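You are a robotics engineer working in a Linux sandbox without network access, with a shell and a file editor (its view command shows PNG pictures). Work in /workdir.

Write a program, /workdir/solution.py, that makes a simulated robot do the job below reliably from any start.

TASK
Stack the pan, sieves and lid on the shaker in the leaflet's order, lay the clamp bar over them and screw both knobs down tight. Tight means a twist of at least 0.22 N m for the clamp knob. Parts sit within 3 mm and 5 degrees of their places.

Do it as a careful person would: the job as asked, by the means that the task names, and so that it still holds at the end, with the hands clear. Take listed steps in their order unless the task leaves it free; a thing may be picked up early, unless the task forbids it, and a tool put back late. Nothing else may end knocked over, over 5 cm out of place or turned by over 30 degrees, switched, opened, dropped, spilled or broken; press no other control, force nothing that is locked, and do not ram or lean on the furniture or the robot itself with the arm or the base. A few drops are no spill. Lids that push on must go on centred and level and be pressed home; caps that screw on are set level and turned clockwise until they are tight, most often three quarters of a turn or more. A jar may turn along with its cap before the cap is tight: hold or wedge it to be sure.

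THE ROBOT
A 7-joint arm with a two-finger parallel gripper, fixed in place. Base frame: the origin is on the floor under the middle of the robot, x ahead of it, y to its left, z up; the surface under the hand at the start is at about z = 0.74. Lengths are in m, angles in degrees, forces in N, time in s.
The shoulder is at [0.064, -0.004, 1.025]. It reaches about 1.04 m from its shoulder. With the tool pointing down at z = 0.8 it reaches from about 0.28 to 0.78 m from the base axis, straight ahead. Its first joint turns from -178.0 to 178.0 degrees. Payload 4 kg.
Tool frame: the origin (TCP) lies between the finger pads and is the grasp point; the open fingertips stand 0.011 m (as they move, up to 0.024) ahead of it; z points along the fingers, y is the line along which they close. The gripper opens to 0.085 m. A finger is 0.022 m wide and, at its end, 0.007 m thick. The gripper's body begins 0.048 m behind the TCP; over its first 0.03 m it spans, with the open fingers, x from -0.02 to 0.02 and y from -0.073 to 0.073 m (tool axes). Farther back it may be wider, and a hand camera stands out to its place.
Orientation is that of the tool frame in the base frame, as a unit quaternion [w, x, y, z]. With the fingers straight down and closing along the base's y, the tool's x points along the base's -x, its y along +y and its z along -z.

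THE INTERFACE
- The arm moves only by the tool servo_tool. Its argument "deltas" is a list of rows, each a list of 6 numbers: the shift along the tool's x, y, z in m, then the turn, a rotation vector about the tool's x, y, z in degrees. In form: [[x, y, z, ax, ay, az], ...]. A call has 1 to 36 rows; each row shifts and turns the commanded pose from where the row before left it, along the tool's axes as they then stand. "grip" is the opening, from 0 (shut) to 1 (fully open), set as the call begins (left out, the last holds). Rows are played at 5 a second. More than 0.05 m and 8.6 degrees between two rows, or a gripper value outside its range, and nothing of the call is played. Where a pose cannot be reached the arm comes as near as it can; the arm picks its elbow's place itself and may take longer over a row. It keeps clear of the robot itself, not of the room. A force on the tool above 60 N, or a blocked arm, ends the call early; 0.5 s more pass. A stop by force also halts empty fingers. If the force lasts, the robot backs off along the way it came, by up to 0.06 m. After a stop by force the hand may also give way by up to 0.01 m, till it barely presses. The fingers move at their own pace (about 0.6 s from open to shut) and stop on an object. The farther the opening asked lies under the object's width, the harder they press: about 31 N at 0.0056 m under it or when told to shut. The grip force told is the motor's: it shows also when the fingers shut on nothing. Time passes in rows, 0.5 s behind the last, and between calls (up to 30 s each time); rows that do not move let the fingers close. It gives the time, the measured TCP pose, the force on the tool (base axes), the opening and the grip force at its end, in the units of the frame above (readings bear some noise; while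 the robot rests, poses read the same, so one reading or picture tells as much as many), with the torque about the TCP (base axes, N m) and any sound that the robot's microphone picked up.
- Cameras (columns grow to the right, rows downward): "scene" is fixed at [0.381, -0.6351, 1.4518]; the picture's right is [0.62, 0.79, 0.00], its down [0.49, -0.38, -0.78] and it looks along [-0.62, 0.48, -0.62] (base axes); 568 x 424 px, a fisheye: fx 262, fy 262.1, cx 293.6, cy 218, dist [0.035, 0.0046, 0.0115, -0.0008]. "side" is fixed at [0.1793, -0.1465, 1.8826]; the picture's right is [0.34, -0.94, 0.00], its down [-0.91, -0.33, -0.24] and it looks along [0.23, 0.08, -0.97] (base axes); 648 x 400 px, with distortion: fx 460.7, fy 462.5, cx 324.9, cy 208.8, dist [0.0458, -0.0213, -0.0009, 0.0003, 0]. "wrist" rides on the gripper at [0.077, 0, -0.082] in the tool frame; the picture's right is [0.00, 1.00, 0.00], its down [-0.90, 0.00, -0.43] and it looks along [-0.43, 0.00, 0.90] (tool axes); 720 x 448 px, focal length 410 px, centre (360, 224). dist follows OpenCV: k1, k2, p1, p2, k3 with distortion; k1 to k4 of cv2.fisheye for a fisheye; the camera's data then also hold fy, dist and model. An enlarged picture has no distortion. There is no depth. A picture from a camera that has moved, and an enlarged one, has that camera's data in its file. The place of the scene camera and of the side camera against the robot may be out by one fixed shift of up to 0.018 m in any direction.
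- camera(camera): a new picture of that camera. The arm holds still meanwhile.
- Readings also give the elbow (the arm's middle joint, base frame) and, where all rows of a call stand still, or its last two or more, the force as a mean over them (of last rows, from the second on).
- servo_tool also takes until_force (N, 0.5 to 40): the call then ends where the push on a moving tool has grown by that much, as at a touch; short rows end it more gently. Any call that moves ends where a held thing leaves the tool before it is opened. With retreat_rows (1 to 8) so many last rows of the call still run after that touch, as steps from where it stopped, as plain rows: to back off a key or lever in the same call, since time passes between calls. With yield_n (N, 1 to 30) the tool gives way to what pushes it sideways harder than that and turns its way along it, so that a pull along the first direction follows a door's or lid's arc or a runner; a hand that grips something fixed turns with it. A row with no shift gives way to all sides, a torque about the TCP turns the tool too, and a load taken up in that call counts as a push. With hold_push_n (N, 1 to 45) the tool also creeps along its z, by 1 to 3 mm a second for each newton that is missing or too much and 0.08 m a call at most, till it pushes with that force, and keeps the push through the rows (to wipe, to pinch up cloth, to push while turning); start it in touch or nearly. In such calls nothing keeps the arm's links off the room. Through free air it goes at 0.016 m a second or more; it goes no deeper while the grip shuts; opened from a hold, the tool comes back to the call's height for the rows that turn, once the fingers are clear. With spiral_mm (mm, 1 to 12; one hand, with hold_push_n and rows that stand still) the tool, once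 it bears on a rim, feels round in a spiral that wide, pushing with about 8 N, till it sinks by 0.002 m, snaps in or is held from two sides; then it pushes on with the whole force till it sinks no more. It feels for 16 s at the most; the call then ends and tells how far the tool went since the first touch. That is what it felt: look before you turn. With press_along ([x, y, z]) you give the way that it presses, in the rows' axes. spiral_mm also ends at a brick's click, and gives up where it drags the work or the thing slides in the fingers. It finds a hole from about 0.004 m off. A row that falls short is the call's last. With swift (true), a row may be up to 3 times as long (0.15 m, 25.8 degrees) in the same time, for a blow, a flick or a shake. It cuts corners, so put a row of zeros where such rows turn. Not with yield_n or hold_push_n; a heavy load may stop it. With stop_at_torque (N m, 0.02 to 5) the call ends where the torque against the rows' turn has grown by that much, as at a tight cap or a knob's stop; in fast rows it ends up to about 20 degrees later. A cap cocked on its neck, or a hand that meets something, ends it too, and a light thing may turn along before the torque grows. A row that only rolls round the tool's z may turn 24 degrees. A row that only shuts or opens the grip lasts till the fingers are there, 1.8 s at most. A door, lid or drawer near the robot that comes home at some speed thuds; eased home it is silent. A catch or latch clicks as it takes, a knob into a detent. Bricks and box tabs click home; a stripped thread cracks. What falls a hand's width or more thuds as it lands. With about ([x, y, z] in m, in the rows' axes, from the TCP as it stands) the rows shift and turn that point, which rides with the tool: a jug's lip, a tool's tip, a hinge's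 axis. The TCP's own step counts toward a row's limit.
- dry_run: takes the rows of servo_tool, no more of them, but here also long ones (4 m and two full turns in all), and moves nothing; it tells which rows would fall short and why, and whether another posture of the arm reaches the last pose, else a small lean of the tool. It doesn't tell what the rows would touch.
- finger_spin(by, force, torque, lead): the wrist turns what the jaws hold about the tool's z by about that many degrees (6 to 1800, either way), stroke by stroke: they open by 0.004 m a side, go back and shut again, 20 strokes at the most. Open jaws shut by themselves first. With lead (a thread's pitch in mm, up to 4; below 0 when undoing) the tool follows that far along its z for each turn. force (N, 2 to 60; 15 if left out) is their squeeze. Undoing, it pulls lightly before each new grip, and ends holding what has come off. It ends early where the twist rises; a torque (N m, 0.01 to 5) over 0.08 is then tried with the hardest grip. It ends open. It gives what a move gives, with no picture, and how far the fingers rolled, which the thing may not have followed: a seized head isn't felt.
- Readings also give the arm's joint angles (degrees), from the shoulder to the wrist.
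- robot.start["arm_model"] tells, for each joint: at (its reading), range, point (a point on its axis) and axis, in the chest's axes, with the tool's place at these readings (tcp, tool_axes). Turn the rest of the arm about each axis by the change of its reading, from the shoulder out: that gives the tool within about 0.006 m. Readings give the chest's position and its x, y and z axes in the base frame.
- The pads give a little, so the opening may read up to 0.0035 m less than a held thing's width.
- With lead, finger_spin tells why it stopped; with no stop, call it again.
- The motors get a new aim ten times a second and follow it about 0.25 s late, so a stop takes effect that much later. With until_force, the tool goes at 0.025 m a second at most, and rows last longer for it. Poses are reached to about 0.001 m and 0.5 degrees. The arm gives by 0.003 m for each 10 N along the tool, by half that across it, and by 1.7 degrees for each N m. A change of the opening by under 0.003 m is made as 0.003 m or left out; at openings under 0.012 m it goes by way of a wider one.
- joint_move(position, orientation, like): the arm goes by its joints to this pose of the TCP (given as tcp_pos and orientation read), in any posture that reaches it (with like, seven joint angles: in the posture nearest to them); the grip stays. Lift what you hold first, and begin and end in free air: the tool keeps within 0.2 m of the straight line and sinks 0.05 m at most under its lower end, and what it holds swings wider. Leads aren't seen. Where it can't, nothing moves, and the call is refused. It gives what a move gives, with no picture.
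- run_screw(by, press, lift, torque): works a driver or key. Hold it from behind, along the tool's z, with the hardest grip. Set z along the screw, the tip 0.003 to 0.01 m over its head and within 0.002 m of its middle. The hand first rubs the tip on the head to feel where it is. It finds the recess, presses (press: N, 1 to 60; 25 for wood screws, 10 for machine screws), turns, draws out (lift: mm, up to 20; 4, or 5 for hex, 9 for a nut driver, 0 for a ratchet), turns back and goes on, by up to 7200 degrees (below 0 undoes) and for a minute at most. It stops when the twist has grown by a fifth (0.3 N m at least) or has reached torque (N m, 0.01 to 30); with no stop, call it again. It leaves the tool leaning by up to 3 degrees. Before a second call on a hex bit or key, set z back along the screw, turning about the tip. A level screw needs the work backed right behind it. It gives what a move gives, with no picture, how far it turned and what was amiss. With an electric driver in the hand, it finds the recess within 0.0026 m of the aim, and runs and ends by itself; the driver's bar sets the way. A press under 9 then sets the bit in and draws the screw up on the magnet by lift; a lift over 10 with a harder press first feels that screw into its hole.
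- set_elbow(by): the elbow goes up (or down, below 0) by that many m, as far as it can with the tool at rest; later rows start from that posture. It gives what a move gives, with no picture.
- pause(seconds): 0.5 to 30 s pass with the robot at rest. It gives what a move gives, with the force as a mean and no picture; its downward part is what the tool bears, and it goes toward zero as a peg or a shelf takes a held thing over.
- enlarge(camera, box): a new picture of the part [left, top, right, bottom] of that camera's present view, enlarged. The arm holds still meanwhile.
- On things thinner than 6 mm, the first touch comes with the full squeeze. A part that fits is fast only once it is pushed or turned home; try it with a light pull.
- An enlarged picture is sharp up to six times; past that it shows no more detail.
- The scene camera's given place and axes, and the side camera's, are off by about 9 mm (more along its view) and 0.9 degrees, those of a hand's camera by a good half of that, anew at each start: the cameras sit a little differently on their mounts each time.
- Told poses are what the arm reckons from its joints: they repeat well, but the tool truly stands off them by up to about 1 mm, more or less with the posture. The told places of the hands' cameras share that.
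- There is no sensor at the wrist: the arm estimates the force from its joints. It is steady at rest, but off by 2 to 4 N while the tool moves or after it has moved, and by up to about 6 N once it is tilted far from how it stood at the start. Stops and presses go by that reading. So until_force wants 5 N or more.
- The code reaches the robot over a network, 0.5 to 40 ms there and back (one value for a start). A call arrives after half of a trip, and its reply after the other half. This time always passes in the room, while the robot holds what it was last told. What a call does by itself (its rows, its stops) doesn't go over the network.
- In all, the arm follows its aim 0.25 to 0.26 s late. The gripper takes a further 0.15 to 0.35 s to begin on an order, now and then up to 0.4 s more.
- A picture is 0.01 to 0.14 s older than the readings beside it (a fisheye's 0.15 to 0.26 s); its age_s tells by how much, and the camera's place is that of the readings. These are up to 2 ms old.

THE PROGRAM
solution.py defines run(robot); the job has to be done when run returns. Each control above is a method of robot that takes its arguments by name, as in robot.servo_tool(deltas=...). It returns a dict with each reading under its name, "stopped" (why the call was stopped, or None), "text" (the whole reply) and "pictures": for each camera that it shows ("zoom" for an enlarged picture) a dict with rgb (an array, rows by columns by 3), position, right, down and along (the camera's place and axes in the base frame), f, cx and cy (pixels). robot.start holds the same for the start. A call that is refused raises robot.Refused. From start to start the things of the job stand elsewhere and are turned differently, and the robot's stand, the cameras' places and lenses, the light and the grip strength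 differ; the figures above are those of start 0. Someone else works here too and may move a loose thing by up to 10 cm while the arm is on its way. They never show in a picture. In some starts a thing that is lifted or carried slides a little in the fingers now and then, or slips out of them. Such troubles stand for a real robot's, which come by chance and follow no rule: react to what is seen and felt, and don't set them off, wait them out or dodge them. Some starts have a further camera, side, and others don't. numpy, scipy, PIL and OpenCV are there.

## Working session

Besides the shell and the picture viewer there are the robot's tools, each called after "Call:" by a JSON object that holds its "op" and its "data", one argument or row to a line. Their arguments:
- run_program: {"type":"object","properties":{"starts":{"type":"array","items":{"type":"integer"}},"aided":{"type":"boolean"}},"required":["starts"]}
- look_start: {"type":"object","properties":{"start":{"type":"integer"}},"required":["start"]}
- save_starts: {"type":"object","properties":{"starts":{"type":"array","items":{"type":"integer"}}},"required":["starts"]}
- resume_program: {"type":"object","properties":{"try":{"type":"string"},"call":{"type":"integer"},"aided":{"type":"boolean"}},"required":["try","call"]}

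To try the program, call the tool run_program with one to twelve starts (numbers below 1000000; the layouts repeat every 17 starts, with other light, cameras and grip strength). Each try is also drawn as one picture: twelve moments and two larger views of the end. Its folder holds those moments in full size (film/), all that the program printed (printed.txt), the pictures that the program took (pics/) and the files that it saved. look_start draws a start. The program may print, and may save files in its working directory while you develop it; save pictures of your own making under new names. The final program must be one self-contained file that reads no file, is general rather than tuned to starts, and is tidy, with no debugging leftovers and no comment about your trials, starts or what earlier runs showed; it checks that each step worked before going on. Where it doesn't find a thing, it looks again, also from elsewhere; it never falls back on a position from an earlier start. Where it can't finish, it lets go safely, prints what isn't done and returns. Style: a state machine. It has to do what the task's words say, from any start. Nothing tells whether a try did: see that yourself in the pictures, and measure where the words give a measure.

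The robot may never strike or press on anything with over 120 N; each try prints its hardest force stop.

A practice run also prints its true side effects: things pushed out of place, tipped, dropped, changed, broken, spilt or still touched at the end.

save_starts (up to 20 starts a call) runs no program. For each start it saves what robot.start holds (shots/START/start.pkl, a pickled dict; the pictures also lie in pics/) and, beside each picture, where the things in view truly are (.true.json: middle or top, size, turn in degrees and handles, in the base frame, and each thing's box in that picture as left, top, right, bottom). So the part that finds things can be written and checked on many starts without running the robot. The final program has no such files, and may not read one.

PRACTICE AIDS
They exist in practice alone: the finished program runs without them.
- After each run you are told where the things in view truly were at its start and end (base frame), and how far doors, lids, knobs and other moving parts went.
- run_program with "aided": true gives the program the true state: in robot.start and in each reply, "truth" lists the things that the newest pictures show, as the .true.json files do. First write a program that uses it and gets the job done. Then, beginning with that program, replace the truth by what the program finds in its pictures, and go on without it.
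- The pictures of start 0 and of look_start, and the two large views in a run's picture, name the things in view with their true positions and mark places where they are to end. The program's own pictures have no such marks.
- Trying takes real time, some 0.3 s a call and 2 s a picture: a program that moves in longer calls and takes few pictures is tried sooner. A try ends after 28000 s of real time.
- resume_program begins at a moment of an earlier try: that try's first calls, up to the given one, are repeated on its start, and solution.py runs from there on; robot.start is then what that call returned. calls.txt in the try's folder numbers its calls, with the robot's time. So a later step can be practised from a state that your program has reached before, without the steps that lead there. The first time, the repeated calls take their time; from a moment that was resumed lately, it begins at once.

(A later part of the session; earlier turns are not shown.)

```bash
cd /workdir; cat src/d_plan.py src/e_arm.py
```

```text
# ---------------------------------------------------------------- reach and clearance

SHOULDER, UPPER_ARM, FOREARM, HAND_LONG = np.array([0.06, 0.0, 1.025]), 0.4208, 0.3143, 0.3095
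ROOMY, APPROACH, HIGH = 0.03, 0.08, 1.15


def posture(pose):
    """The joint angles, elbow and wrist for a pose, with the elbow up; None if it is out of easy reach."""
    axes = turn(*pose[3:])
    wrist = pose[:3] + HAND_LONG * axes[:, 2]
    x, y, z = wrist - SHOULDER
    bend = np.arccos(np.clip((x * x + y * y + z * z - UPPER_ARM ** 2 - FOREARM ** 2) / (2 * UPPER_ARM * FOREARM), -1, 1))
    swing = np.arctan2(y, x)
    dip = np.arctan2(np.hypot(x, y), z) - np.arctan2(FOREARM * np.sin(bend), UPPER_ARM + FOREARM * np.cos(bend))
    hand = turn(np.degrees(swing), -np.degrees(dip + bend)).T @ axes * [-1, 1, -1]
    joints = np.degrees([swing, dip, 0, bend, -np.arctan2(hand[1, 2], hand[0, 2]), np.arccos(np.clip(hand[2, 2], -1, 1)),
                         -np.arctan2(hand[2, 1], -hand[2, 0])])
    if not (16 < joints[3] < 141 and abs(joints[4]) < 120 and 15 < joints[5] < 114 and abs(joints[6]) < 168
            and np.hypot(x, y) > 0.1):
        return None
    return joints, SHOULDER + UPPER_ARM * turn(joints[0], -joints[1])[:, 2], wrist


def underside(elbow, wrist, steep):
    """Points under the arm's links. With a steeply leaning hand, the elbow may swing far out to either side."""
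    if steep:
        axis = (wrist - SHOULDER) / np.linalg.norm(wrist - SHOULDER)
        elbow = SHOULDER + Rotation.from_rotvec(np.outer(np.linspace(-75, 75, 11), axis), degrees=True).apply(elbow - SHOULDER)
    return np.r_[np.linspace(SHOULDER, elbow, 20), np.linspace(elbow, wrist, 20)].reshape(-1, 3) - 0.055 * UP


def skin(points, spacing=0.01):
    """Points spread over the surface of the convex hull of these points."""
    cloud = []
    for a, b, c in points[ConvexHull(points).simplices]:
        count = int(max(np.linalg.norm(b - a), np.linalg.norm(c - a), np.linalg.norm(c - b)) / spacing * 1.5) + 2
        u, v = np.triu_indices(count)
        cloud.append(a + np.outer(u, b - a) / (count - 1) + np.outer(count - 1 - v, c - a) / (count - 1))
    cloud = np.concatenate(cloud)
    return np.r_[points, cloud[np.unique(np.round(cloud / spacing), axis=0, return_index=True)[1]]]


@lru_cache(maxsize=None)
def hand_cloud(gap):
    """Points on the fingers, the gripper's body, the camera and its bracket."""
    body = [prism(0.04, 0.075, 0.16), prism(0.046, 0.16, 0.3), corners((0.03, 0.105), (-0.015, 0.015), (0.08, 0.127)),
            corners((0.03, 0.072), (-0.046, 0.046), (0.142, 0.175)), corners((-0.052, -0.03), (-0.02, 0.02), (0.083, 0.133))]
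    return np.concatenate([skin(solid) for solid in finger_solids(gap) + body])


class Room:
    """Convex obstacles on the bench."""

    def __init__(self, solids, bench):
        self.bench = bench
        self.planes = [np.unique(ConvexHull(solid).equations.round(5), axis=0) for solid in solids]
        self.low = np.array([solid.min(0) for solid in solids]) - ROOMY
        self.high = np.array([solid.max(0) for solid in solids]) + ROOMY

    def distance(self, points):
        least = ROOMY
        for index in np.flatnonzero(((self.low < points.max(0)) & (self.high > points.min(0))).all(1)):
            near = points[((points > self.low[index]) & (points < self.high[index])).all(1)]
            if len(near):
                least = min(least, (near @ self.planes[index][:, :3].T + self.planes[index][:, 3]).max(1).min())
        return least

    def clearance(self, poses, cloud):
        """The least distance of hand and arm from the obstacles, up to ROOMY; below 0 if a pose cannot be taken."""
        least = ROOMY
        for pose in poses:
            arm = posture(pose)
            if arm is None:
                return -1.0
            points = carried(frame(pose), cloud)
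            least = min(least, self.distance(points), self.distance(underside(*arm[1:], steep=tilt_of(pose) > 42)))
            if least < 0 or points[:, 2].min() < self.bench - 0.003:
                return -1.0
        return least


def polar(pose):
    """A pose as radius, bearing, height, heading against the bearing, lean and cant."""
    bearing = np.degrees(np.arctan2(pose[1] - SHOULDER[1], pose[0] - SHOULDER[0]))
    return np.array([np.linalg.norm(pose[:2] - SHOULDER[:2]), bearing, pose[2], wrap(pose[3] - bearing), *pose[4:]])


def unpolar(place):
    return np.r_[SHOULDER[:2] + place[0] * turn(place[1])[:2, 0], place[2], place[1] + place[3], place[4:]]


def sweep(start, end, stride, swivel, eased=False):
    """Poses from just after start to end, on an arc round the base that keeps the wrist within its range."""
    first, last = polar(start), polar(end)
    change = last - first
    length = np.linalg.norm([change[0], np.radians(change[1]) * max(first[0], last[0]), change[2]])
    angle = abs(change[1] + change[3]) + np.linalg.norm(change[4:])
    count = int(max(length / stride, angle / swivel) * (np.pi / 2 if eased else 1)) + 1
    shares = np.arange(1, count + 1) / count
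    return [unpolar(first + share * change) for share in ((1 - np.cos(np.pi * shares)) / 2 if eased else shares)]


def lifted(pose, height):
    """The pose at this height or above, drawn in or out as far as the arm needs."""
    place = polar(pose)
    place[2] = max(height, place[2])
    for shift in sorted(np.arange(-0.3, 0.15, 0.01), key=abs):
        moved = unpolar(place + [shift, 0, 0, 0, 0, 0])
        if posture(moved) is not None:
            return moved
    return unpolar(place)


def plan_route(room, cloud, start, goal):
    """The lowest way up, across and down that is as roomy as its ends allow; None if there is none."""
    ends = [max(room.clearance([pose], cloud), 0.0) for pose in (start, goal)]
    best = -np.inf, None
    for height in room.bench + np.arange(0.09, 0.46, 0.03):
        way = [start, lifted(start, height), lifted(goal, height), goal]
        legs = [room.clearance(sweep(a, b, 0.012, 4), cloud) for a, b in zip(way, way[1:])]
        spare = min(legs[0] - 0.5 * ends[0], legs[1] - 0.8 * ROOMY, legs[2] - 0.5 * ends[1])
        if min(legs) > 0.002 and spare > best[0]:
            best = spare, way[1:]
        if best[0] >= 0:
            break
    return best[1]


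def plan_low_route(room, cloud, start, goal):
    """A way for a load, which stays at its height for as long as it can and climbs only near the goal."""
    level = sweep(start, np.r_[goal[:2], start[2], goal[3:]], 0.012, 4)
    free = list(takewhile(lambda pose: room.clearance([pose], cloud) >= 0.8 * ROOMY, level))
    for via in free[:3:-2] if goal[2] > start[2] else ():
        if room.clearance(sweep(via, lifted(via, goal[2]), 0.02, 4), cloud) >= 0.8 * ROOMY:
            way = plan_route(room, cloud, via, goal)
            if way is not None:
                return [via, *way]
            break
    return plan_route(room, cloud, start, goal)


# ---------------------------------------------------------------- grips

LEANS = (0, 10, -10, 20, -20, 28, -28, 36)
LEAN_BACK, LEAN_FORTH = -40, 55     # the most that the hand leans near the bench: the camera hinders it backwards
TIPS_OVER = 100                     # let go with less tilt than this, a part stays on its side or falls onto its foot
FULL_GAP = 0.085


@dataclass
class Grip:
    pose: np.ndarray
    width: float
    opening: float
    across: bool = False    # it spans a toppled part, which is to be set upright on the bench first


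def grip_pose(kind, pose, heading, side, lean, cant):
    """The tool's pose that grips a part at these angles to it, with the fingertips at the kind's height."""
    sunk = 0.008 * abs(np.sin(np.radians(lean))) + (kind.opening / 2 - 0.003) * abs(np.sin(np.radians(cant)))
    pinch = np.r_[turn(heading) @ [0, side * kind.aside, kind.tips + 0.006 + sunk], heading, lean, cant]
    return pose_of(frame(pose) @ frame(backed(pinch, tip_depth(kind.width) - 0.006)))


def backed(pose, by):
    """The tool's pose drawn back along its own axis."""
    return np.r_[pose[:3] + by * turn(*pose[3:])[:, 2], pose[3:]]


def hold_of(grip, pose):
    """A part's frame in the tool's, if the pads turn it halfway square to themselves."""
    pinch = frame([0, 0, -0.016, 0, 0, 0])
    hold = np.linalg.inv(frame(grip) @ pinch) @ frame(pose)
    askew = np.cross(hold[:3, 2] * [1, 0, 1], hold[:3, 2])
    hold[:3] = Rotation.from_rotvec(-askew / 2).as_matrix() @ hold[:3]
    return pinch @ hold


def crowding(clearance):
    return np.inf if clearance < 0.002 else 12 * max(1 - clearance / 0.018, 0) ** 2


def plan_seating(room, kind, hold, seat):
    """The turn of the seat about its axis at which the hand has most room to come down, and its cost."""
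    best, options = (np.inf, None), []
    for heading in seat[3] + np.arange(0, 360, 180 if kind is BAR else 6):
        turned = np.r_[seat[:3], heading, 0, 0]
        tool = pose_of(frame(turned) @ np.linalg.inv(hold))
        options.append(((polar(tool)[3] / 120) ** 2, turned, tool))
    for cost, turned, tool in sorted(options, key=lambda option: option[0]):
        if cost < best[0]:
            rises = np.arange(0, max(room.bench + ROD_TOP + 0.06 - tool[2], 0.05), 0.015)
            cost += crowding(room.clearance([raised(tool, rise) for rise in rises], hand_cloud(kind.opening)))
            best = min(best, (cost, turned), key=lambda choice: choice[0])
    return best


def approach_cost(room, grip):
    way = [backed(grip.pose, by) for by in (0, 0.01, 0.025, 0.05, APPROACH)]
    return crowding(min(room.clearance(way, hand_cloud(grip.opening)), room.clearance(way[:1], hand_cloud(grip.width))))


def turning_cost(pose, now):
    """What speaks against a grip at this pose: a twisted wrist, and a hand that hovers elsewhere."""
    there = np.linalg.norm(backed(pose, APPROACH)[:3] - now[:3]) < 0.02 and abs(wrap(pose[3] - now[3])) < 15
    return (polar(pose)[3] / 120) ** 2 + (0 if there else 1)


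def plan_grip(room, seat_room, kind, pose, seat, now):
    """The grip that is roomy both at the part and at its seat, and leans and turns least; None if there is none."""
    first = 0.0 if kind.period else polar(pose)[1] - pose[3]
    options = []
    for heading, side, lean, cant in product(first + np.arange(0, 360, kind.period or 15), (1, -1)[:1 + bool(kind.aside)],
                                             LEANS, kind.cants):
        tool = grip_pose(kind, pose, heading, side, lean, cant)
        if tilt_of(tool) < 50:
            cost = turning_cost(tool, now) + abs(lean) / 12 + abs(cant) / 3
            options.append((cost, Grip(tool, kind.width, kind.opening), (side, lean)))
    best, seatings = (np.inf, None), {}
    for cost, grip, manner in sorted(options, key=lambda option: option[0]):
        if cost < best[0]:
            cost += approach_cost(room, grip)
        if cost < best[0]:
            if manner not in seatings:
                seatings[manner] = plan_seating(seat_room, kind, hold_of(grip.pose, pose), seat)[0]
            best = min(best, (cost + seatings[manner], grip), key=lambda choice: choice[0])
    return best[1]


def grips_across(room, kind, pose, now):
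    """The grips that span a toppled part: first those from which the hand can turn it most upright."""
    width, opening = 2 * kind.radius, min(2 * kind.radius + 0.014, FULL_GAP)
    fingers = np.concatenate(finger_solids(width) + finger_solids(opening))
    options = []
    for heading, lean in product(range(0, 360, 180 if kind is BAR else 12), range(LEAN_BACK, 190, 4)):
        tool = pose_of(frame(pose) @ frame(backed(np.array([0, 0, kind.waist, heading, lean, 0]), tip_depth(width) - 0.006)))
        if LEAN_BACK - 1 < tool[4] < 50 and abs(tool[5]) < 15:
            tool[2] += max(room.bench + 0.0015 - carried(frame(tool), fingers)[:, 2].min(), 0)
            cost = max(lean, 20) / 10 if lean < LEAN_FORTH + TIPS_OVER else 30 + abs(tool[4]) / 10
            options.append((cost + turning_cost(tool, now) + abs(tool[5]) / 3, Grip(tool, width, opening, across=True)))
    options = [(cost + approach_cost(room, grip), grip) for cost, grip in options]
    return [grip for cost, grip in sorted(options, key=lambda option: option[0]) if cost < np.inf]


def places_to_set_down(room, top, kind, hold, grip, now):
    """The tool's poses that set a held part on a free spot of the bench, the most upright and roomy first.

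    A part that cannot be turned far enough is laid on its head, where the next grip may do better.
    """
    upright = wrap(np.degrees(np.arctan2(hold[0, 2], hold[2, 2])) - 90) + 90
    leans = [min(upright, LEAN_FORTH)] if upright < LEAN_FORTH + TIPS_OVER else []
    spots, edges = level_grid(*WORK_AREA, room.bench, 0.03).reshape(-1, 3), ConvexHull(top[:, :2]).equations
    spots = spots[(spots[:, :2] @ edges[:, :2].T + edges[:, 2]).max(1) < -0.12]

    def effort(pose):
        return np.linalg.norm(pose[:2] - now[:2]) + 3 * abs(polar(pose)[0] - 0.5) + abs(wrap(pose[3] - now[3])) / 600

    for lean, margin in product([*leans, upright - 180] if upright > 120 else leans, (0.04, 0.015, -0.015)):
        load = carried(frame([0, 0, 0, 0, lean, 0]) @ hold, kind.solid)
        foot = np.r_[load[:, :2].mean(0), min(load[:, 2].min(), (hand_cloud(grip.opening) @ turn(0, lean)[2]).min())]
        around = skin(prism(np.abs(kind.solid[:, 0]).max() + margin, 0.01, SIEVE_HIGH), 0.02)
        poses = [np.r_[spot - turn(heading) @ foot, heading, lean, 0]
                 for spot in spots if room.distance(around + spot) >= ROOMY for heading in range(0, 360, 30)]
        yield from (pose for pose in sorted(poses, key=effort) if approach_cost(room, replace(grip, pose=pose)) < 1)


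# ---------------------------------------------------------------- the arm

class Setback(Exception):
    """A step did not work as planned."""


class Arm:
    """Moves and pictures in terms of poses; every move starts from the measured pose."""
    MOST_ROWS, REST = 36, [[0.0] * 6] * 2

    def __init__(self, robot):
        self.robot = robot
        self.note(robot.start)

    def note(self, reply):
        w, *xyz = reply['orientation']
        self.tool = np.eye(4)
        self.tool[:3, :3], self.tool[:3, 3] = Rotation.from_quat([*xyz, w]).as_matrix() @ TOOL_DOWN, reply['tcp_pos']
        self.pose, self.gap, self.reply = pose_of(self.tool), reply['finger_gap'], reply

    def is_at(self, pose, within):
        twist = Rotation.from_matrix(self.tool[:3, :3].T @ turn(*pose[3:])).magnitude()
        return np.linalg.norm(pose[:3] - self.pose[:3]) < within and twist < 10 * within

    def follow(self, poses, **options):
        """Goes through these poses, one to a row. Returns why the arm stopped early, or None."""
        frames = [self.tool, *map(frame, poses)]
        steps = [np.linalg.inv(before) @ after for before, after in zip(frames, frames[1:])]
        rows = [[*(TOOL_DOWN @ step[:3, 3]), *(TOOL_DOWN @ Rotation.from_matrix(step[:3, :3]).as_rotvec(degrees=True))]
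                for step in steps] + self.REST
        for first in range(0, len(rows), self.MOST_ROWS):
            self.note(self.robot.servo_tool(deltas=np.array(rows[first:first + self.MOST_ROWS]).tolist(), **options))
            if self.reply['stopped']:
                return self.reply['stopped']
        return None

    def line(self, goal, stride):
        change = np.r_[goal[:3] - self.pose[:3], wrap(goal[3:] - self.pose[3:])]
        count = int(max(np.linalg.norm(change[:3]) / stride, np.linalg.norm(change[3:]) / 4)) + 1
        return [self.pose + change * row / count for row in range(1, count + 1)]

    def go(self, poses):
        stopped = self.follow(poses)
        if stopped or not self.is_at(poses[-1], 0.012):
            raise Setback(stopped or 'the arm fell short')

    def swing(self, goal):
        """A long move through free air."""
        self.go(sweep(self.pose, goal, 0.04, 7.5, eased=True))

    def slide(self, goal, stride=0.015):
        """A short, straight move through free air."""
        self.go(self.line(goal, stride))

    def touch(self, goal, stride, force):
        """A straight move that ends at a touch. Returns whether it was stopped."""
        return bool(self.follow(self.line(goal, stride), until_force=force))

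    def feel_down(self):
        """Presses down lightly and feels round until what is held sinks into its place."""
        down = TOOL_DOWN @ self.tool[:3, :3].T @ -UP
        self.note(self.robot.servo_tool(deltas=self.REST, hold_push_n=8, spiral_mm=3, press_along=down.tolist()))

    def set_gap(self, gap):
        self.note(self.robot.servo_tool(deltas=self.REST * 2, grip=min(gap / FULL_GAP, 1.0)))

    def is_twisted(self):
        """Whether the joints have drifted from the posture that the plans count on."""
        joints = self.reply['joint angles']
        return joints[1] < -2 or abs(joints[2]) > 40 or joints[5] < 10 or posture(self.pose) is None

    def straighten(self):
        """Draws the arm in, with the elbow up and the tool upright. Only high above the bench."""
        goal = unpolar(np.array([0.36, np.clip(polar(self.pose)[1], -60, 60), max(self.pose[2], HIGH), 0, 0, 0]))
        x, y, z, w = Rotation.from_matrix(turn(*goal[3:]) @ TOOL_DOWN).as_quat()
        like = posture(np.r_[goal[:2], HIGH, goal[3:]])[0]
        self.note(self.robot.joint_move(position=goal[:3].tolist(), orientation=[w, x, y, z], like=like.tolist()))

    def spin(self, degrees, torque):
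        """Turns a knob. Returns how far the fingers rolled, and whether the twist rose to the torque."""
        self.note(self.robot.finger_spin(by=degrees, force=20, torque=torque, lead=float(np.copysign(1.25, degrees))))
        stopped = self.reply['stopped'] or ''
        if stopped and 'torque' not in stopped:
            raise Setback(stopped)
        return abs(self.reply['fingers rolled']), bool(stopped)

    def view(self, mount):
        return View(self.robot.camera(camera='wrist')['pictures']['wrist'], self.tool, self.gap, mount)
```

```bash
cd /workdir; cat src/f_job.py
```

```text
# ---------------------------------------------------------------- the job

SURVEY = np.array([(0.42, 0.28, 1.16, 0, 12, 0), (0.60, 0.30, 1.17, 0, 32, 0), (0.62, -0.03, 1.17, 0, 32, 0),
                   (0.58, -0.36, 1.17, 0, 32, 0), (0.42, -0.38, 1.16, 0, 12, 0), (0.44, -0.05, 1.16, 0, 12, 0)])
PITCH = SIEVE_HIGH - SIEVE_FOOT
KNOB_SINKS = 0.0065         # how far a knob slips over its rod before the thread begins
KNOB_TURNS, TORQUE = 9, 0.4
STRAYS = 0.13               # how far a part may be from where it was last seen, unless it has fallen
NEARBY = np.array([[-0.22], [0.22]])
TRIES = 15


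@dataclass(eq=False)
class Part:
    name: str
    kind: Kind
    colour: np.ndarray
    seat: np.ndarray            # where it is set down on the shaker
    entry: float                # how far above the seat it first meets something
    pose: np.ndarray = None     # where it was last seen
    missed: bool = False        # it may no longer be there
    tight: bool = False
    placed: bool = False
    setbacks: int = 0

    def is_over_seat(self):
        return np.linalg.norm(self.pose[:2] - self.seat[:2]) < 0.5 * self.kind.radius and tilt_of(self.pose) < 30


class State(Enum):
    SURVEY = auto()
    READ = auto()
    CHOOSE = auto()
    SEARCH = auto()
    LOCATE = auto()
    PICK = auto()
    CARRY = auto()
    SEAT = auto()
    SCREW = auto()
    VERIFY = auto()
    RECOVER = auto()
    PUT_BACK = auto()
    FINISH = auto()
    GIVE_UP = auto()
    END = auto()


class Job:
    """The state machine. Each state is the method of its name, which returns the next state."""

    def __init__(self, robot):
        self.arm = Arm(robot)
        self.mount, self.bench, self.wood = np.zeros(6), BENCH_ABOUT, None
        self.top = self.shaker = self.leaflet = None
        self.part = self.grip = self.hold = None    # the part in work, the way to grip it, its frame in the tool's
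        self.parts, self.views, self.trouble, self.surveys = [], [], '', 0

    def run(self):
        state = State.SURVEY
        while state is not State.END:
            state = self.step(state)

    def step(self, state):
        try:
            return getattr(self, state.name.lower())()
        except (Setback, self.arm.robot.Refused, ValueError, RuntimeError, cv2.error) as setback:
            self.trouble = str(setback)
            return State.END if state in (State.FINISH, State.GIVE_UP) else State.RECOVER

    # ------------------------------------------------------------ what is where

    def solids(self, parts):
        standing = [carried(frame(part.pose), part.kind.solid) for part in parts if part.pose is not None]
        return [*shaker_solids(self.shaker), leaflet_solid(self.leaflet), *standing]

    def room(self, without=None):
        return Room(self.solids(part for part in self.parts if part is not without), self.bench)

    def seat_room(self):
        return Room([*rod_solids(self.shaker), leaflet_solid(self.leaflet)], self.bench)

    def look(self):
        view = self.arm.view(self.mount)
        view.balance(self.wood)
        return view

    def adjust(self, views):
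        calibration = calibrate(views, self.mount, self.bench)
        if calibration is None:
            raise Setback('the camera cannot be calibrated')
        self.mount, self.bench = calibration

    def update(self, views, area=WORK_AREA, within=np.inf):
        """Looks for the loose parts, the one in work at most so far from its last place. Returns the shares of those seen."""
        loose = [part for part in self.parts if not part.placed]
        fixed = self.solids(part for part in self.parts if part.placed)
        found = find_parts(views, [view.clear_of(fixed) for view in views], area, self.bench)
        costs = np.full((len(loose), len(found)), 100.0)
        for row, part in enumerate(loose):
            for column, sighting in enumerate(found):
                moved = 0.05 if part.pose is None else np.linalg.norm(sighting.pose[:2] - part.pose[:2])
                sure = len(views) > 1 or moved < 0.01 or sighting.share > 0.6
                if sure and sighting.doubts.get(part.name, np.inf) < 1.0 and moved < (within if part is self.part else STRAYS):
                    costs[row, column] = sighting.doubts[part.name] + min(moved, 0.15) * 5 - sighting.share
        seen = {}
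        for row, column in zip(*linear_sum_assignment(costs)):
            if costs[row, column] < 100:
                loose[row].pose, loose[row].missed = found[column].pose, False
                seen[loose[row]] = found[column].share
        return seen

    def spot_from(self, poses, area):
        """Looks from these poses for the part, upright or not. Returns whether it is seen."""
        part, views = self.part, []
        for pose in poses:
            if self.route(pose):
                self.travel(pose)
                views.append(self.look())
        if len(views) < 2:
            raise Setback('there is no clear way')
        upright = self.update(views, area).get(part, 0.0)
        if upright > 0.68:
            return True
        levels = {self.bench + PLATE, min(part.seat[2], self.bench + COLLAR_TOP + BAR_HIGH)}
        known = self.solids(other for other in self.parts if other is not part)
        pose, share = find_fallen(views, part.kind, part.colour, known, self.top, area, sorted(levels))
        fallen = share > max(upright + 0.04, 0.58)
        if fallen:
            part.pose, part.missed = pose, False
            if tilt_of(pose) < 4 and pose[2] < self.bench + 0.004:
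                self.assume_standing()
        return fallen or upright > 0

    def spot_from_around(self):
        place, twist = self.part.pose, 20 * (self.part.setbacks % 3 - 1)
        radius, bearing = polar(place)[:2]
        outward = frame([*place[:2], self.bench, bearing, 100 * max(radius - 0.48, 0), 0])
        aims = [pose_of(outward @ frame([0, 0, 0, heading + twist, -10, 0])) for heading in (-100, 0, 100)]
        poses = [lifted(backed(aim, 0.3), place[2] + 0.14) for aim in aims]
        return self.spot_from(poses, place[:2] + NEARBY)

    def resting_place(self):
        """Where the part belongs in the end: a knob is screwed down from its seat to the bar."""
        if self.part.kind is KNOB:
            return np.r_[self.part.seat[:2], self.bench + COLLAR_TOP + BAR_HIGH, self.part.seat[3:]]
        return self.part.seat

    def see_at(self, pose):
        """Measures how the part lies near this pose. Returns whether it is seen there."""
        on_rod = self.part.kind is KNOB and self.part.is_over_seat()
        pose, share = fit_on_rod(self.look(), self.resting_place()) if on_rod else fit_near([self.look()], self.part.kind, pose)
        if share > 0.5:
            self.part.pose = pose
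        return share > 0.5

    # ------------------------------------------------------------ the hand

    def holds(self):
        return self.hold is not None and self.arm.gap > 0.4 * self.grip.width

    def held_pose(self):
        return pose_of(self.arm.tool @ self.hold)

    def tool_at(self, pose, above):
        """The tool's pose that brings the held part so far above a pose."""
        return raised(pose_of(frame(pose) @ np.linalg.inv(self.hold)), above)

    def inspect_hold(self):
        """Measures how the part lies in the fingers."""
        if not self.holds():
            raise Setback(f'the {self.part.name} has left the fingers')
        view = self.look()
        pose, share = fit_held(view, self.part.kind, self.hold)
        if share < 0.5:
            raise Setback(f'the {self.part.name} is not seen in the fingers')
        self.hold = np.linalg.inv(view.tool) @ frame(pose)

    def choose_grip(self):
        """The best grip that the hand can get to: one to seat the part with, or else one across it."""
        part, now, room = self.part, self.arm.pose, self.room(self.part)
        grip = plan_grip(self.seat_room() if part.is_over_seat() else room, self.seat_room(), part.kind, part.pose, part.seat, now)
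        if grip is not None and self.route(backed(grip.pose, APPROACH)):
            return grip
        return next((grip for grip in grips_across(room, part.kind, part.pose, now) if self.route(backed(grip.pose, APPROACH))), None)

    def release(self):
        self.part.pose, self.hold = self.held_pose(), None
        self.arm.set_gap(self.grip.opening)

    def assume_standing(self):
        """Expects a part that has left the fingers to stand on the bench under them."""
        middle = carried(frame(self.part.pose), self.part.kind.waist * UP)
        self.part.pose = np.r_[middle[:2], self.bench, self.part.pose[3], 0, 0]

    def route(self, goal):
        cloud = hand_cloud(round(self.arm.gap, 3))
        if self.hold is None:
            return plan_route(self.room(), cloud, self.arm.pose, goal)
        load = carried(self.hold, skin(self.part.kind.solid))
        return plan_low_route(self.room(self.part), np.r_[cloud, load], self.arm.pose, goal)

    def travel(self, goal):
        way = self.route(goal)
        if way is None:
            raise Setback('there is no clear way')
        for pose in way:
            if not self.arm.is_at(pose, 0.004):
                self.arm.swing(pose)

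    def withdraw(self):
        """Rises above everything and straightens the arm."""
        _, bearing, _, twist, _, _ = polar(self.arm.pose)
        above = unpolar(np.array([0.42, bearing, HIGH, twist, 0, 0]))
        for pose in (self.parts and self.route(above)) or [lifted(self.arm.pose, HIGH), above]:
            if self.arm.pose[2] < HIGH - 0.03:
                self.arm.follow(sweep(self.arm.pose, pose, 0.04, 7.5, eased=True))
        if self.arm.pose[2] < HIGH - 0.05:
            raise Setback('the arm cannot rise')
        self.arm.straighten()

    # ------------------------------------------------------------ states

    def survey(self):
        """Looks over the bench, calibrates the camera and finds the shaker and the leaflet."""
        self.surveys += 1
        self.arm.set_gap(FULL_GAP)
        views = [self.arm.view(self.mount)]
        self.withdraw()
        for pose in SURVEY + np.array([-0.04, 0.05, 0.02, 8, 3, 0]) * (self.surveys - 1):
            self.arm.swing(pose)
            views.append(self.arm.view(self.mount))
        self.wood = wood_hue(views)
        for view in views:
            view.balance(self.wood)
        self.adjust(views)
        shaker, self.leaflet = find_shaker(views, self.bench), find_leaflet(views, self.bench)
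        if shaker is None or self.leaflet is None:
            raise Setback('the shaker or the leaflet is not found')
        for heading in (-90, 0, 90):
            self.arm.swing(np.r_[shaker[:2], self.bench + 0.34, polar(shaker)[1] + heading, 8, 0])
            views.append(self.look())
        self.adjust(views)
        close = views[-3:]
        self.shaker, share = fit_outline(close, [view.clear_of() for view in close], shaker_outline,
                                         np.r_[shaker[:2], self.bench, shaker[3:]], [0.002, 0.002, 0, 1, 0, 0], 8)
        if share < 0.4:
            raise Setback('the shaker is not seen clearly')
        self.leaflet[2], self.views, self.top = self.bench, views, find_top(views, self.bench)
        return State.READ

    def read(self):
        """Reads the order from the leaflet and lists the parts with their seats."""
        for back, aside in ((0.18, 0.0), (0.25, 0.1), (0.15, -0.1)):
            x, y, _ = carried(frame(self.leaflet), [-back, aside, 0])
            self.travel(lifted(np.array([x, y, self.bench + 0.42, self.leaflet[3], 48, 0]), 0))
            colours = read_order(self.look(), self.leaflet)
            if colours:
                break
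        else:
            raise Setback('the leaflet cannot be read')

        def seat(height, along=0.0):
            return np.r_[carried(frame(self.shaker), [along, 0, height]), self.shaker[3:]]

        stack = [('pan', PAN, GREY), *((f'{colour} sieve', SIEVE, SIEVES[colour]) for colour in colours), ('lid', LID, GREY)]
        self.parts = [Part(*part, seat(PLATE + level * PITCH), SIEVE_FOOT) for level, part in enumerate(stack)]
        self.parts.append(Part('bar', BAR, TEAL, seat(COLLAR_TOP), ROD_TOP - COLLAR_TOP))
        self.parts += [Part('knob', KNOB, GREY, seat(ROD_TOP - KNOB_SINKS, side * ROD_SPAN), KNOB_SINKS) for side in (-1, 1)]
        self.update(self.views)
        return State.CHOOSE

    def choose(self):
        """Takes up the first part that is not yet in its place."""
        self.part = next((part for part in self.parts if not part.placed), None)
        if self.part is None:
            return State.FINISH
        if self.arm.is_twisted():
            self.withdraw()
        return State.SEARCH if self.part.pose is None or self.part.missed else State.LOCATE

    def search(self):
        """Looks for the part from three sides of its last place, and then all over the bench."""
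        part = self.part
        self.arm.set_gap(FULL_GAP)
        if part.pose is None or not self.spot_from_around():
            poses = SURVEY + np.array([-0.02, 0.03, 0, 6, 2, 0]) * (part.setbacks % 3)
            if not (self.spot_from(poses, WORK_AREA) and self.spot_from_around()):
                part.pose = None
                raise Setback(f'the {part.name} is not found')
        return State.LOCATE

    def locate(self):
        """Hovers over the part and looks where it and its neighbours now are."""
        part, arm, steady = self.part, self.arm, False
        for _ in range(4):
            before, self.grip = part.pose, self.choose_grip()
            part.missed = self.grip is None
            if part.missed:
                raise Setback(f'there is no way to grip the {part.name}')
            if abs(arm.gap - self.grip.opening) > 0.002:
                arm.set_gap(self.grip.opening)
            hover = backed(self.grip.pose, APPROACH)
            if not (steady and arm.is_at(hover, 0.025)):
                self.travel(hover)
            if steady:
                return State.PICK
            if tilt_of(before) < 3 and before[2] < self.bench + 0.004:
                part.missed = part not in self.update([self.look()], before[:2] + NEARBY, STRAYS)
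            else:
                part.missed = not self.see_at(before)
            if part.missed:
                raise Setback(f'the {part.name} is no longer there')
            steady = np.linalg.norm(part.pose[:2] - before[:2]) < 0.015
        raise Setback(f'the {part.name} does not stay in its place')

    def pick(self):
        """Grips the part and lifts it; a knob that is on its rod already stays there."""
        part, arm, grip = self.part, self.arm, self.grip
        arm.slide(backed(grip.pose, 0.04))
        part.missed = arm.touch(grip.pose, 0.005, 10)
        if part.missed:
            raise Setback(f'the fingers met something on their way to the {part.name}')
        hold = hold_of(arm.pose, part.pose)
        arm.set_gap(0.0)
        if abs(arm.gap - grip.width) > 0.0025 + 0.1 * grip.width:
            raise Setback(f'the {part.name} is not gripped')
        self.hold = hold
        if part.kind is KNOB and part.is_over_seat():
            return State.SEAT
        arm.slide(raised(grip.pose, 0.008 + (part.entry if part.is_over_seat() else SIEVE_FOOT)), 0.005)
        arm.slide(backed(grip.pose, APPROACH))
        return State.PUT_BACK if grip.across else State.CARRY

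    def carry(self):
        """Brings the part over its seat and lines it up by what the camera shows of it."""
        part = self.part
        self.inspect_hold()
        seat = plan_seating(self.seat_room(), part.kind, self.hold, part.seat)[1]
        if seat is None:
            raise Setback(f'there is no room to set the {part.name} down')
        part.seat = seat
        self.travel(self.tool_at(seat, part.entry + 0.02))
        for _ in range(3):
            before = self.tool_at(seat, 0)
            self.inspect_hold()
            self.arm.slide(self.tool_at(seat, part.entry + 0.005), 0.005)
            if np.abs((self.tool_at(seat, 0) - before) / [1, 1, 1, 1e3, 1e3, 1e3]).max() < 0.002:
                break
        self.arm.slide(self.tool_at(seat, part.entry + 0.003), 0.002)
        return State.SEAT

    def seat(self):
        """Lowers the part until it bears on its seat, and lets go only if it has sunk all the way."""
        part, arm = self.part, self.arm

        def is_high():
            return self.holds() and self.held_pose()[2] - part.seat[2] > 0.0025

        if is_high():
            arm.touch(raised(arm.pose, part.seat[2] - 0.003 - self.held_pose()[2]), 0.0015, 6)
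        if is_high() and part.kind in (BAR, KNOB):
            arm.feel_down()
        if is_high():
            arm.slide(self.tool_at(self.held_pose(), part.entry + 0.01), 0.005)
            raise Setback(f'the {part.name} does not sink into its seat')
        if not self.holds():
            raise Setback(f'the {part.name} has left the fingers')
        self.release()
        return State.SCREW if part.kind is KNOB else State.VERIFY

    def screw(self):
        """Sets the hand upright on the knob's axis and turns until the twist holds at a second try."""
        part, arm = self.part, self.arm
        part.pose[:2], part.pose[4:], part.tight = part.seat[:2], 0, False
        arm.slide(grip_pose(KNOB, part.pose, arm.pose[3] - part.pose[3], 1, 0, 0), 0.003)
        turned = 0.0
        while not part.tight and turned < 360 * KNOB_TURNS:
            rolled, stopped = arm.spin(720, TORQUE)
            turned += max(rolled, 90)
            if stopped:
                rolled, stopped = arm.spin(60, TORQUE)
                part.tight = stopped and rolled < 15
        return State.VERIFY

    def verify(self):
        """Rises from the part and checks that it sits in its place."""
        part, place = self.part, self.resting_place()
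        self.arm.slide(raised(self.arm.pose, max(self.tool_height(place) + 0.06 - self.arm.pose[2], 0)))
        part.missed = not self.see_at(place)
        if part.missed:
            raise Setback(f'the {part.name} is not seen in its place')
        off = np.linalg.norm([*(part.pose[:2] - place[:2]), max(part.pose[2] - place[2], 0)])
        if off > (0.0035 if part.kind is KNOB else 0.0025) or tilt_of(part.pose) > 3:
            raise Setback(f'the {part.name} sits askew or high')
        if part.kind is KNOB and not part.tight:
            raise Setback('the knob is not tight')
        part.placed = True
        return State.CHOOSE

    def tool_height(self, pose):
        return grip_pose(self.part.kind, pose, 0, 1, 0, 0)[2]

    def recover(self):
        """Decides how to go on after a setback, and frees the empty hand."""
        part, arm = self.part, self.arm
        if part is None:
            return State.SURVEY if self.surveys < 3 else State.GIVE_UP
        part.setbacks += 1
        if part.setbacks > TRIES + 2:
            return State.GIVE_UP
        if self.holds():
            arm.set_gap(0.0)    # the fingers may still be closing on nothing
        if self.holds():
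            return State.CARRY if part.setbacks % 3 and part.setbacks < TRIES and not self.grip.across else State.PUT_BACK
        if self.hold is not None:
            self.release()
            if part.is_over_seat():
                return State.VERIFY
            self.assume_standing()
            part.missed = True
        if self.grip is not None and np.linalg.norm(arm.pose[:3] - self.grip.pose[:3]) < 0.6 * APPROACH:
            arm.set_gap(self.grip.opening)
            arm.slide(backed(self.grip.pose, APPROACH))
        elif part.kind is KNOB and np.linalg.norm(arm.pose[:2] - part.seat[:2]) < 0.02:
            arm.set_gap(part.kind.opening)
            if arm.pose[2] < self.tool_height(part.seat) + 0.03:
                return State.VERIFY
        return State.CHOOSE if part.setbacks < TRIES else State.GIVE_UP

    def put_back(self):
        """Sets the held part down on a free spot of the bench, as upright as may be, to be gripped anew."""
        part, arm = self.part, self.arm
        places = places_to_set_down(self.room(part), self.top, part.kind, self.hold, self.grip, arm.pose)
        place = next((place for place in islice(places, 60) if self.route(raised(place, 0.04))), None)
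        if place is None:
            raise Setback(f'there is no free spot for the {part.name}')
        self.travel(raised(place, 0.04))
        arm.touch(raised(place, -0.01), 0.003, 6)
        self.release()
        arm.slide(backed(arm.pose, APPROACH))
        part.missed = tilt_of(part.pose) > 20
        if not part.missed:
            self.assume_standing()
        part.setbacks += 1
        return State.CHOOSE if part.setbacks < TRIES else State.GIVE_UP

    def finish(self):
        self.withdraw()
        return State.END

    def give_up(self):
        """Tells what is left, sets down what is held and takes the hand away."""
        print('Not done:', ', '.join(part.name for part in self.parts if not part.placed) or 'everything', '-', self.trouble)
        if self.holds():
            self.arm.touch(raised(self.arm.pose, self.bench - 0.01 - self.held_pose()[2]), 0.005, 6)
            self.release()
            self.arm.slide(backed(self.arm.pose, APPROACH))
        return State.FINISH


def run(robot):
    Job(robot).run()
```

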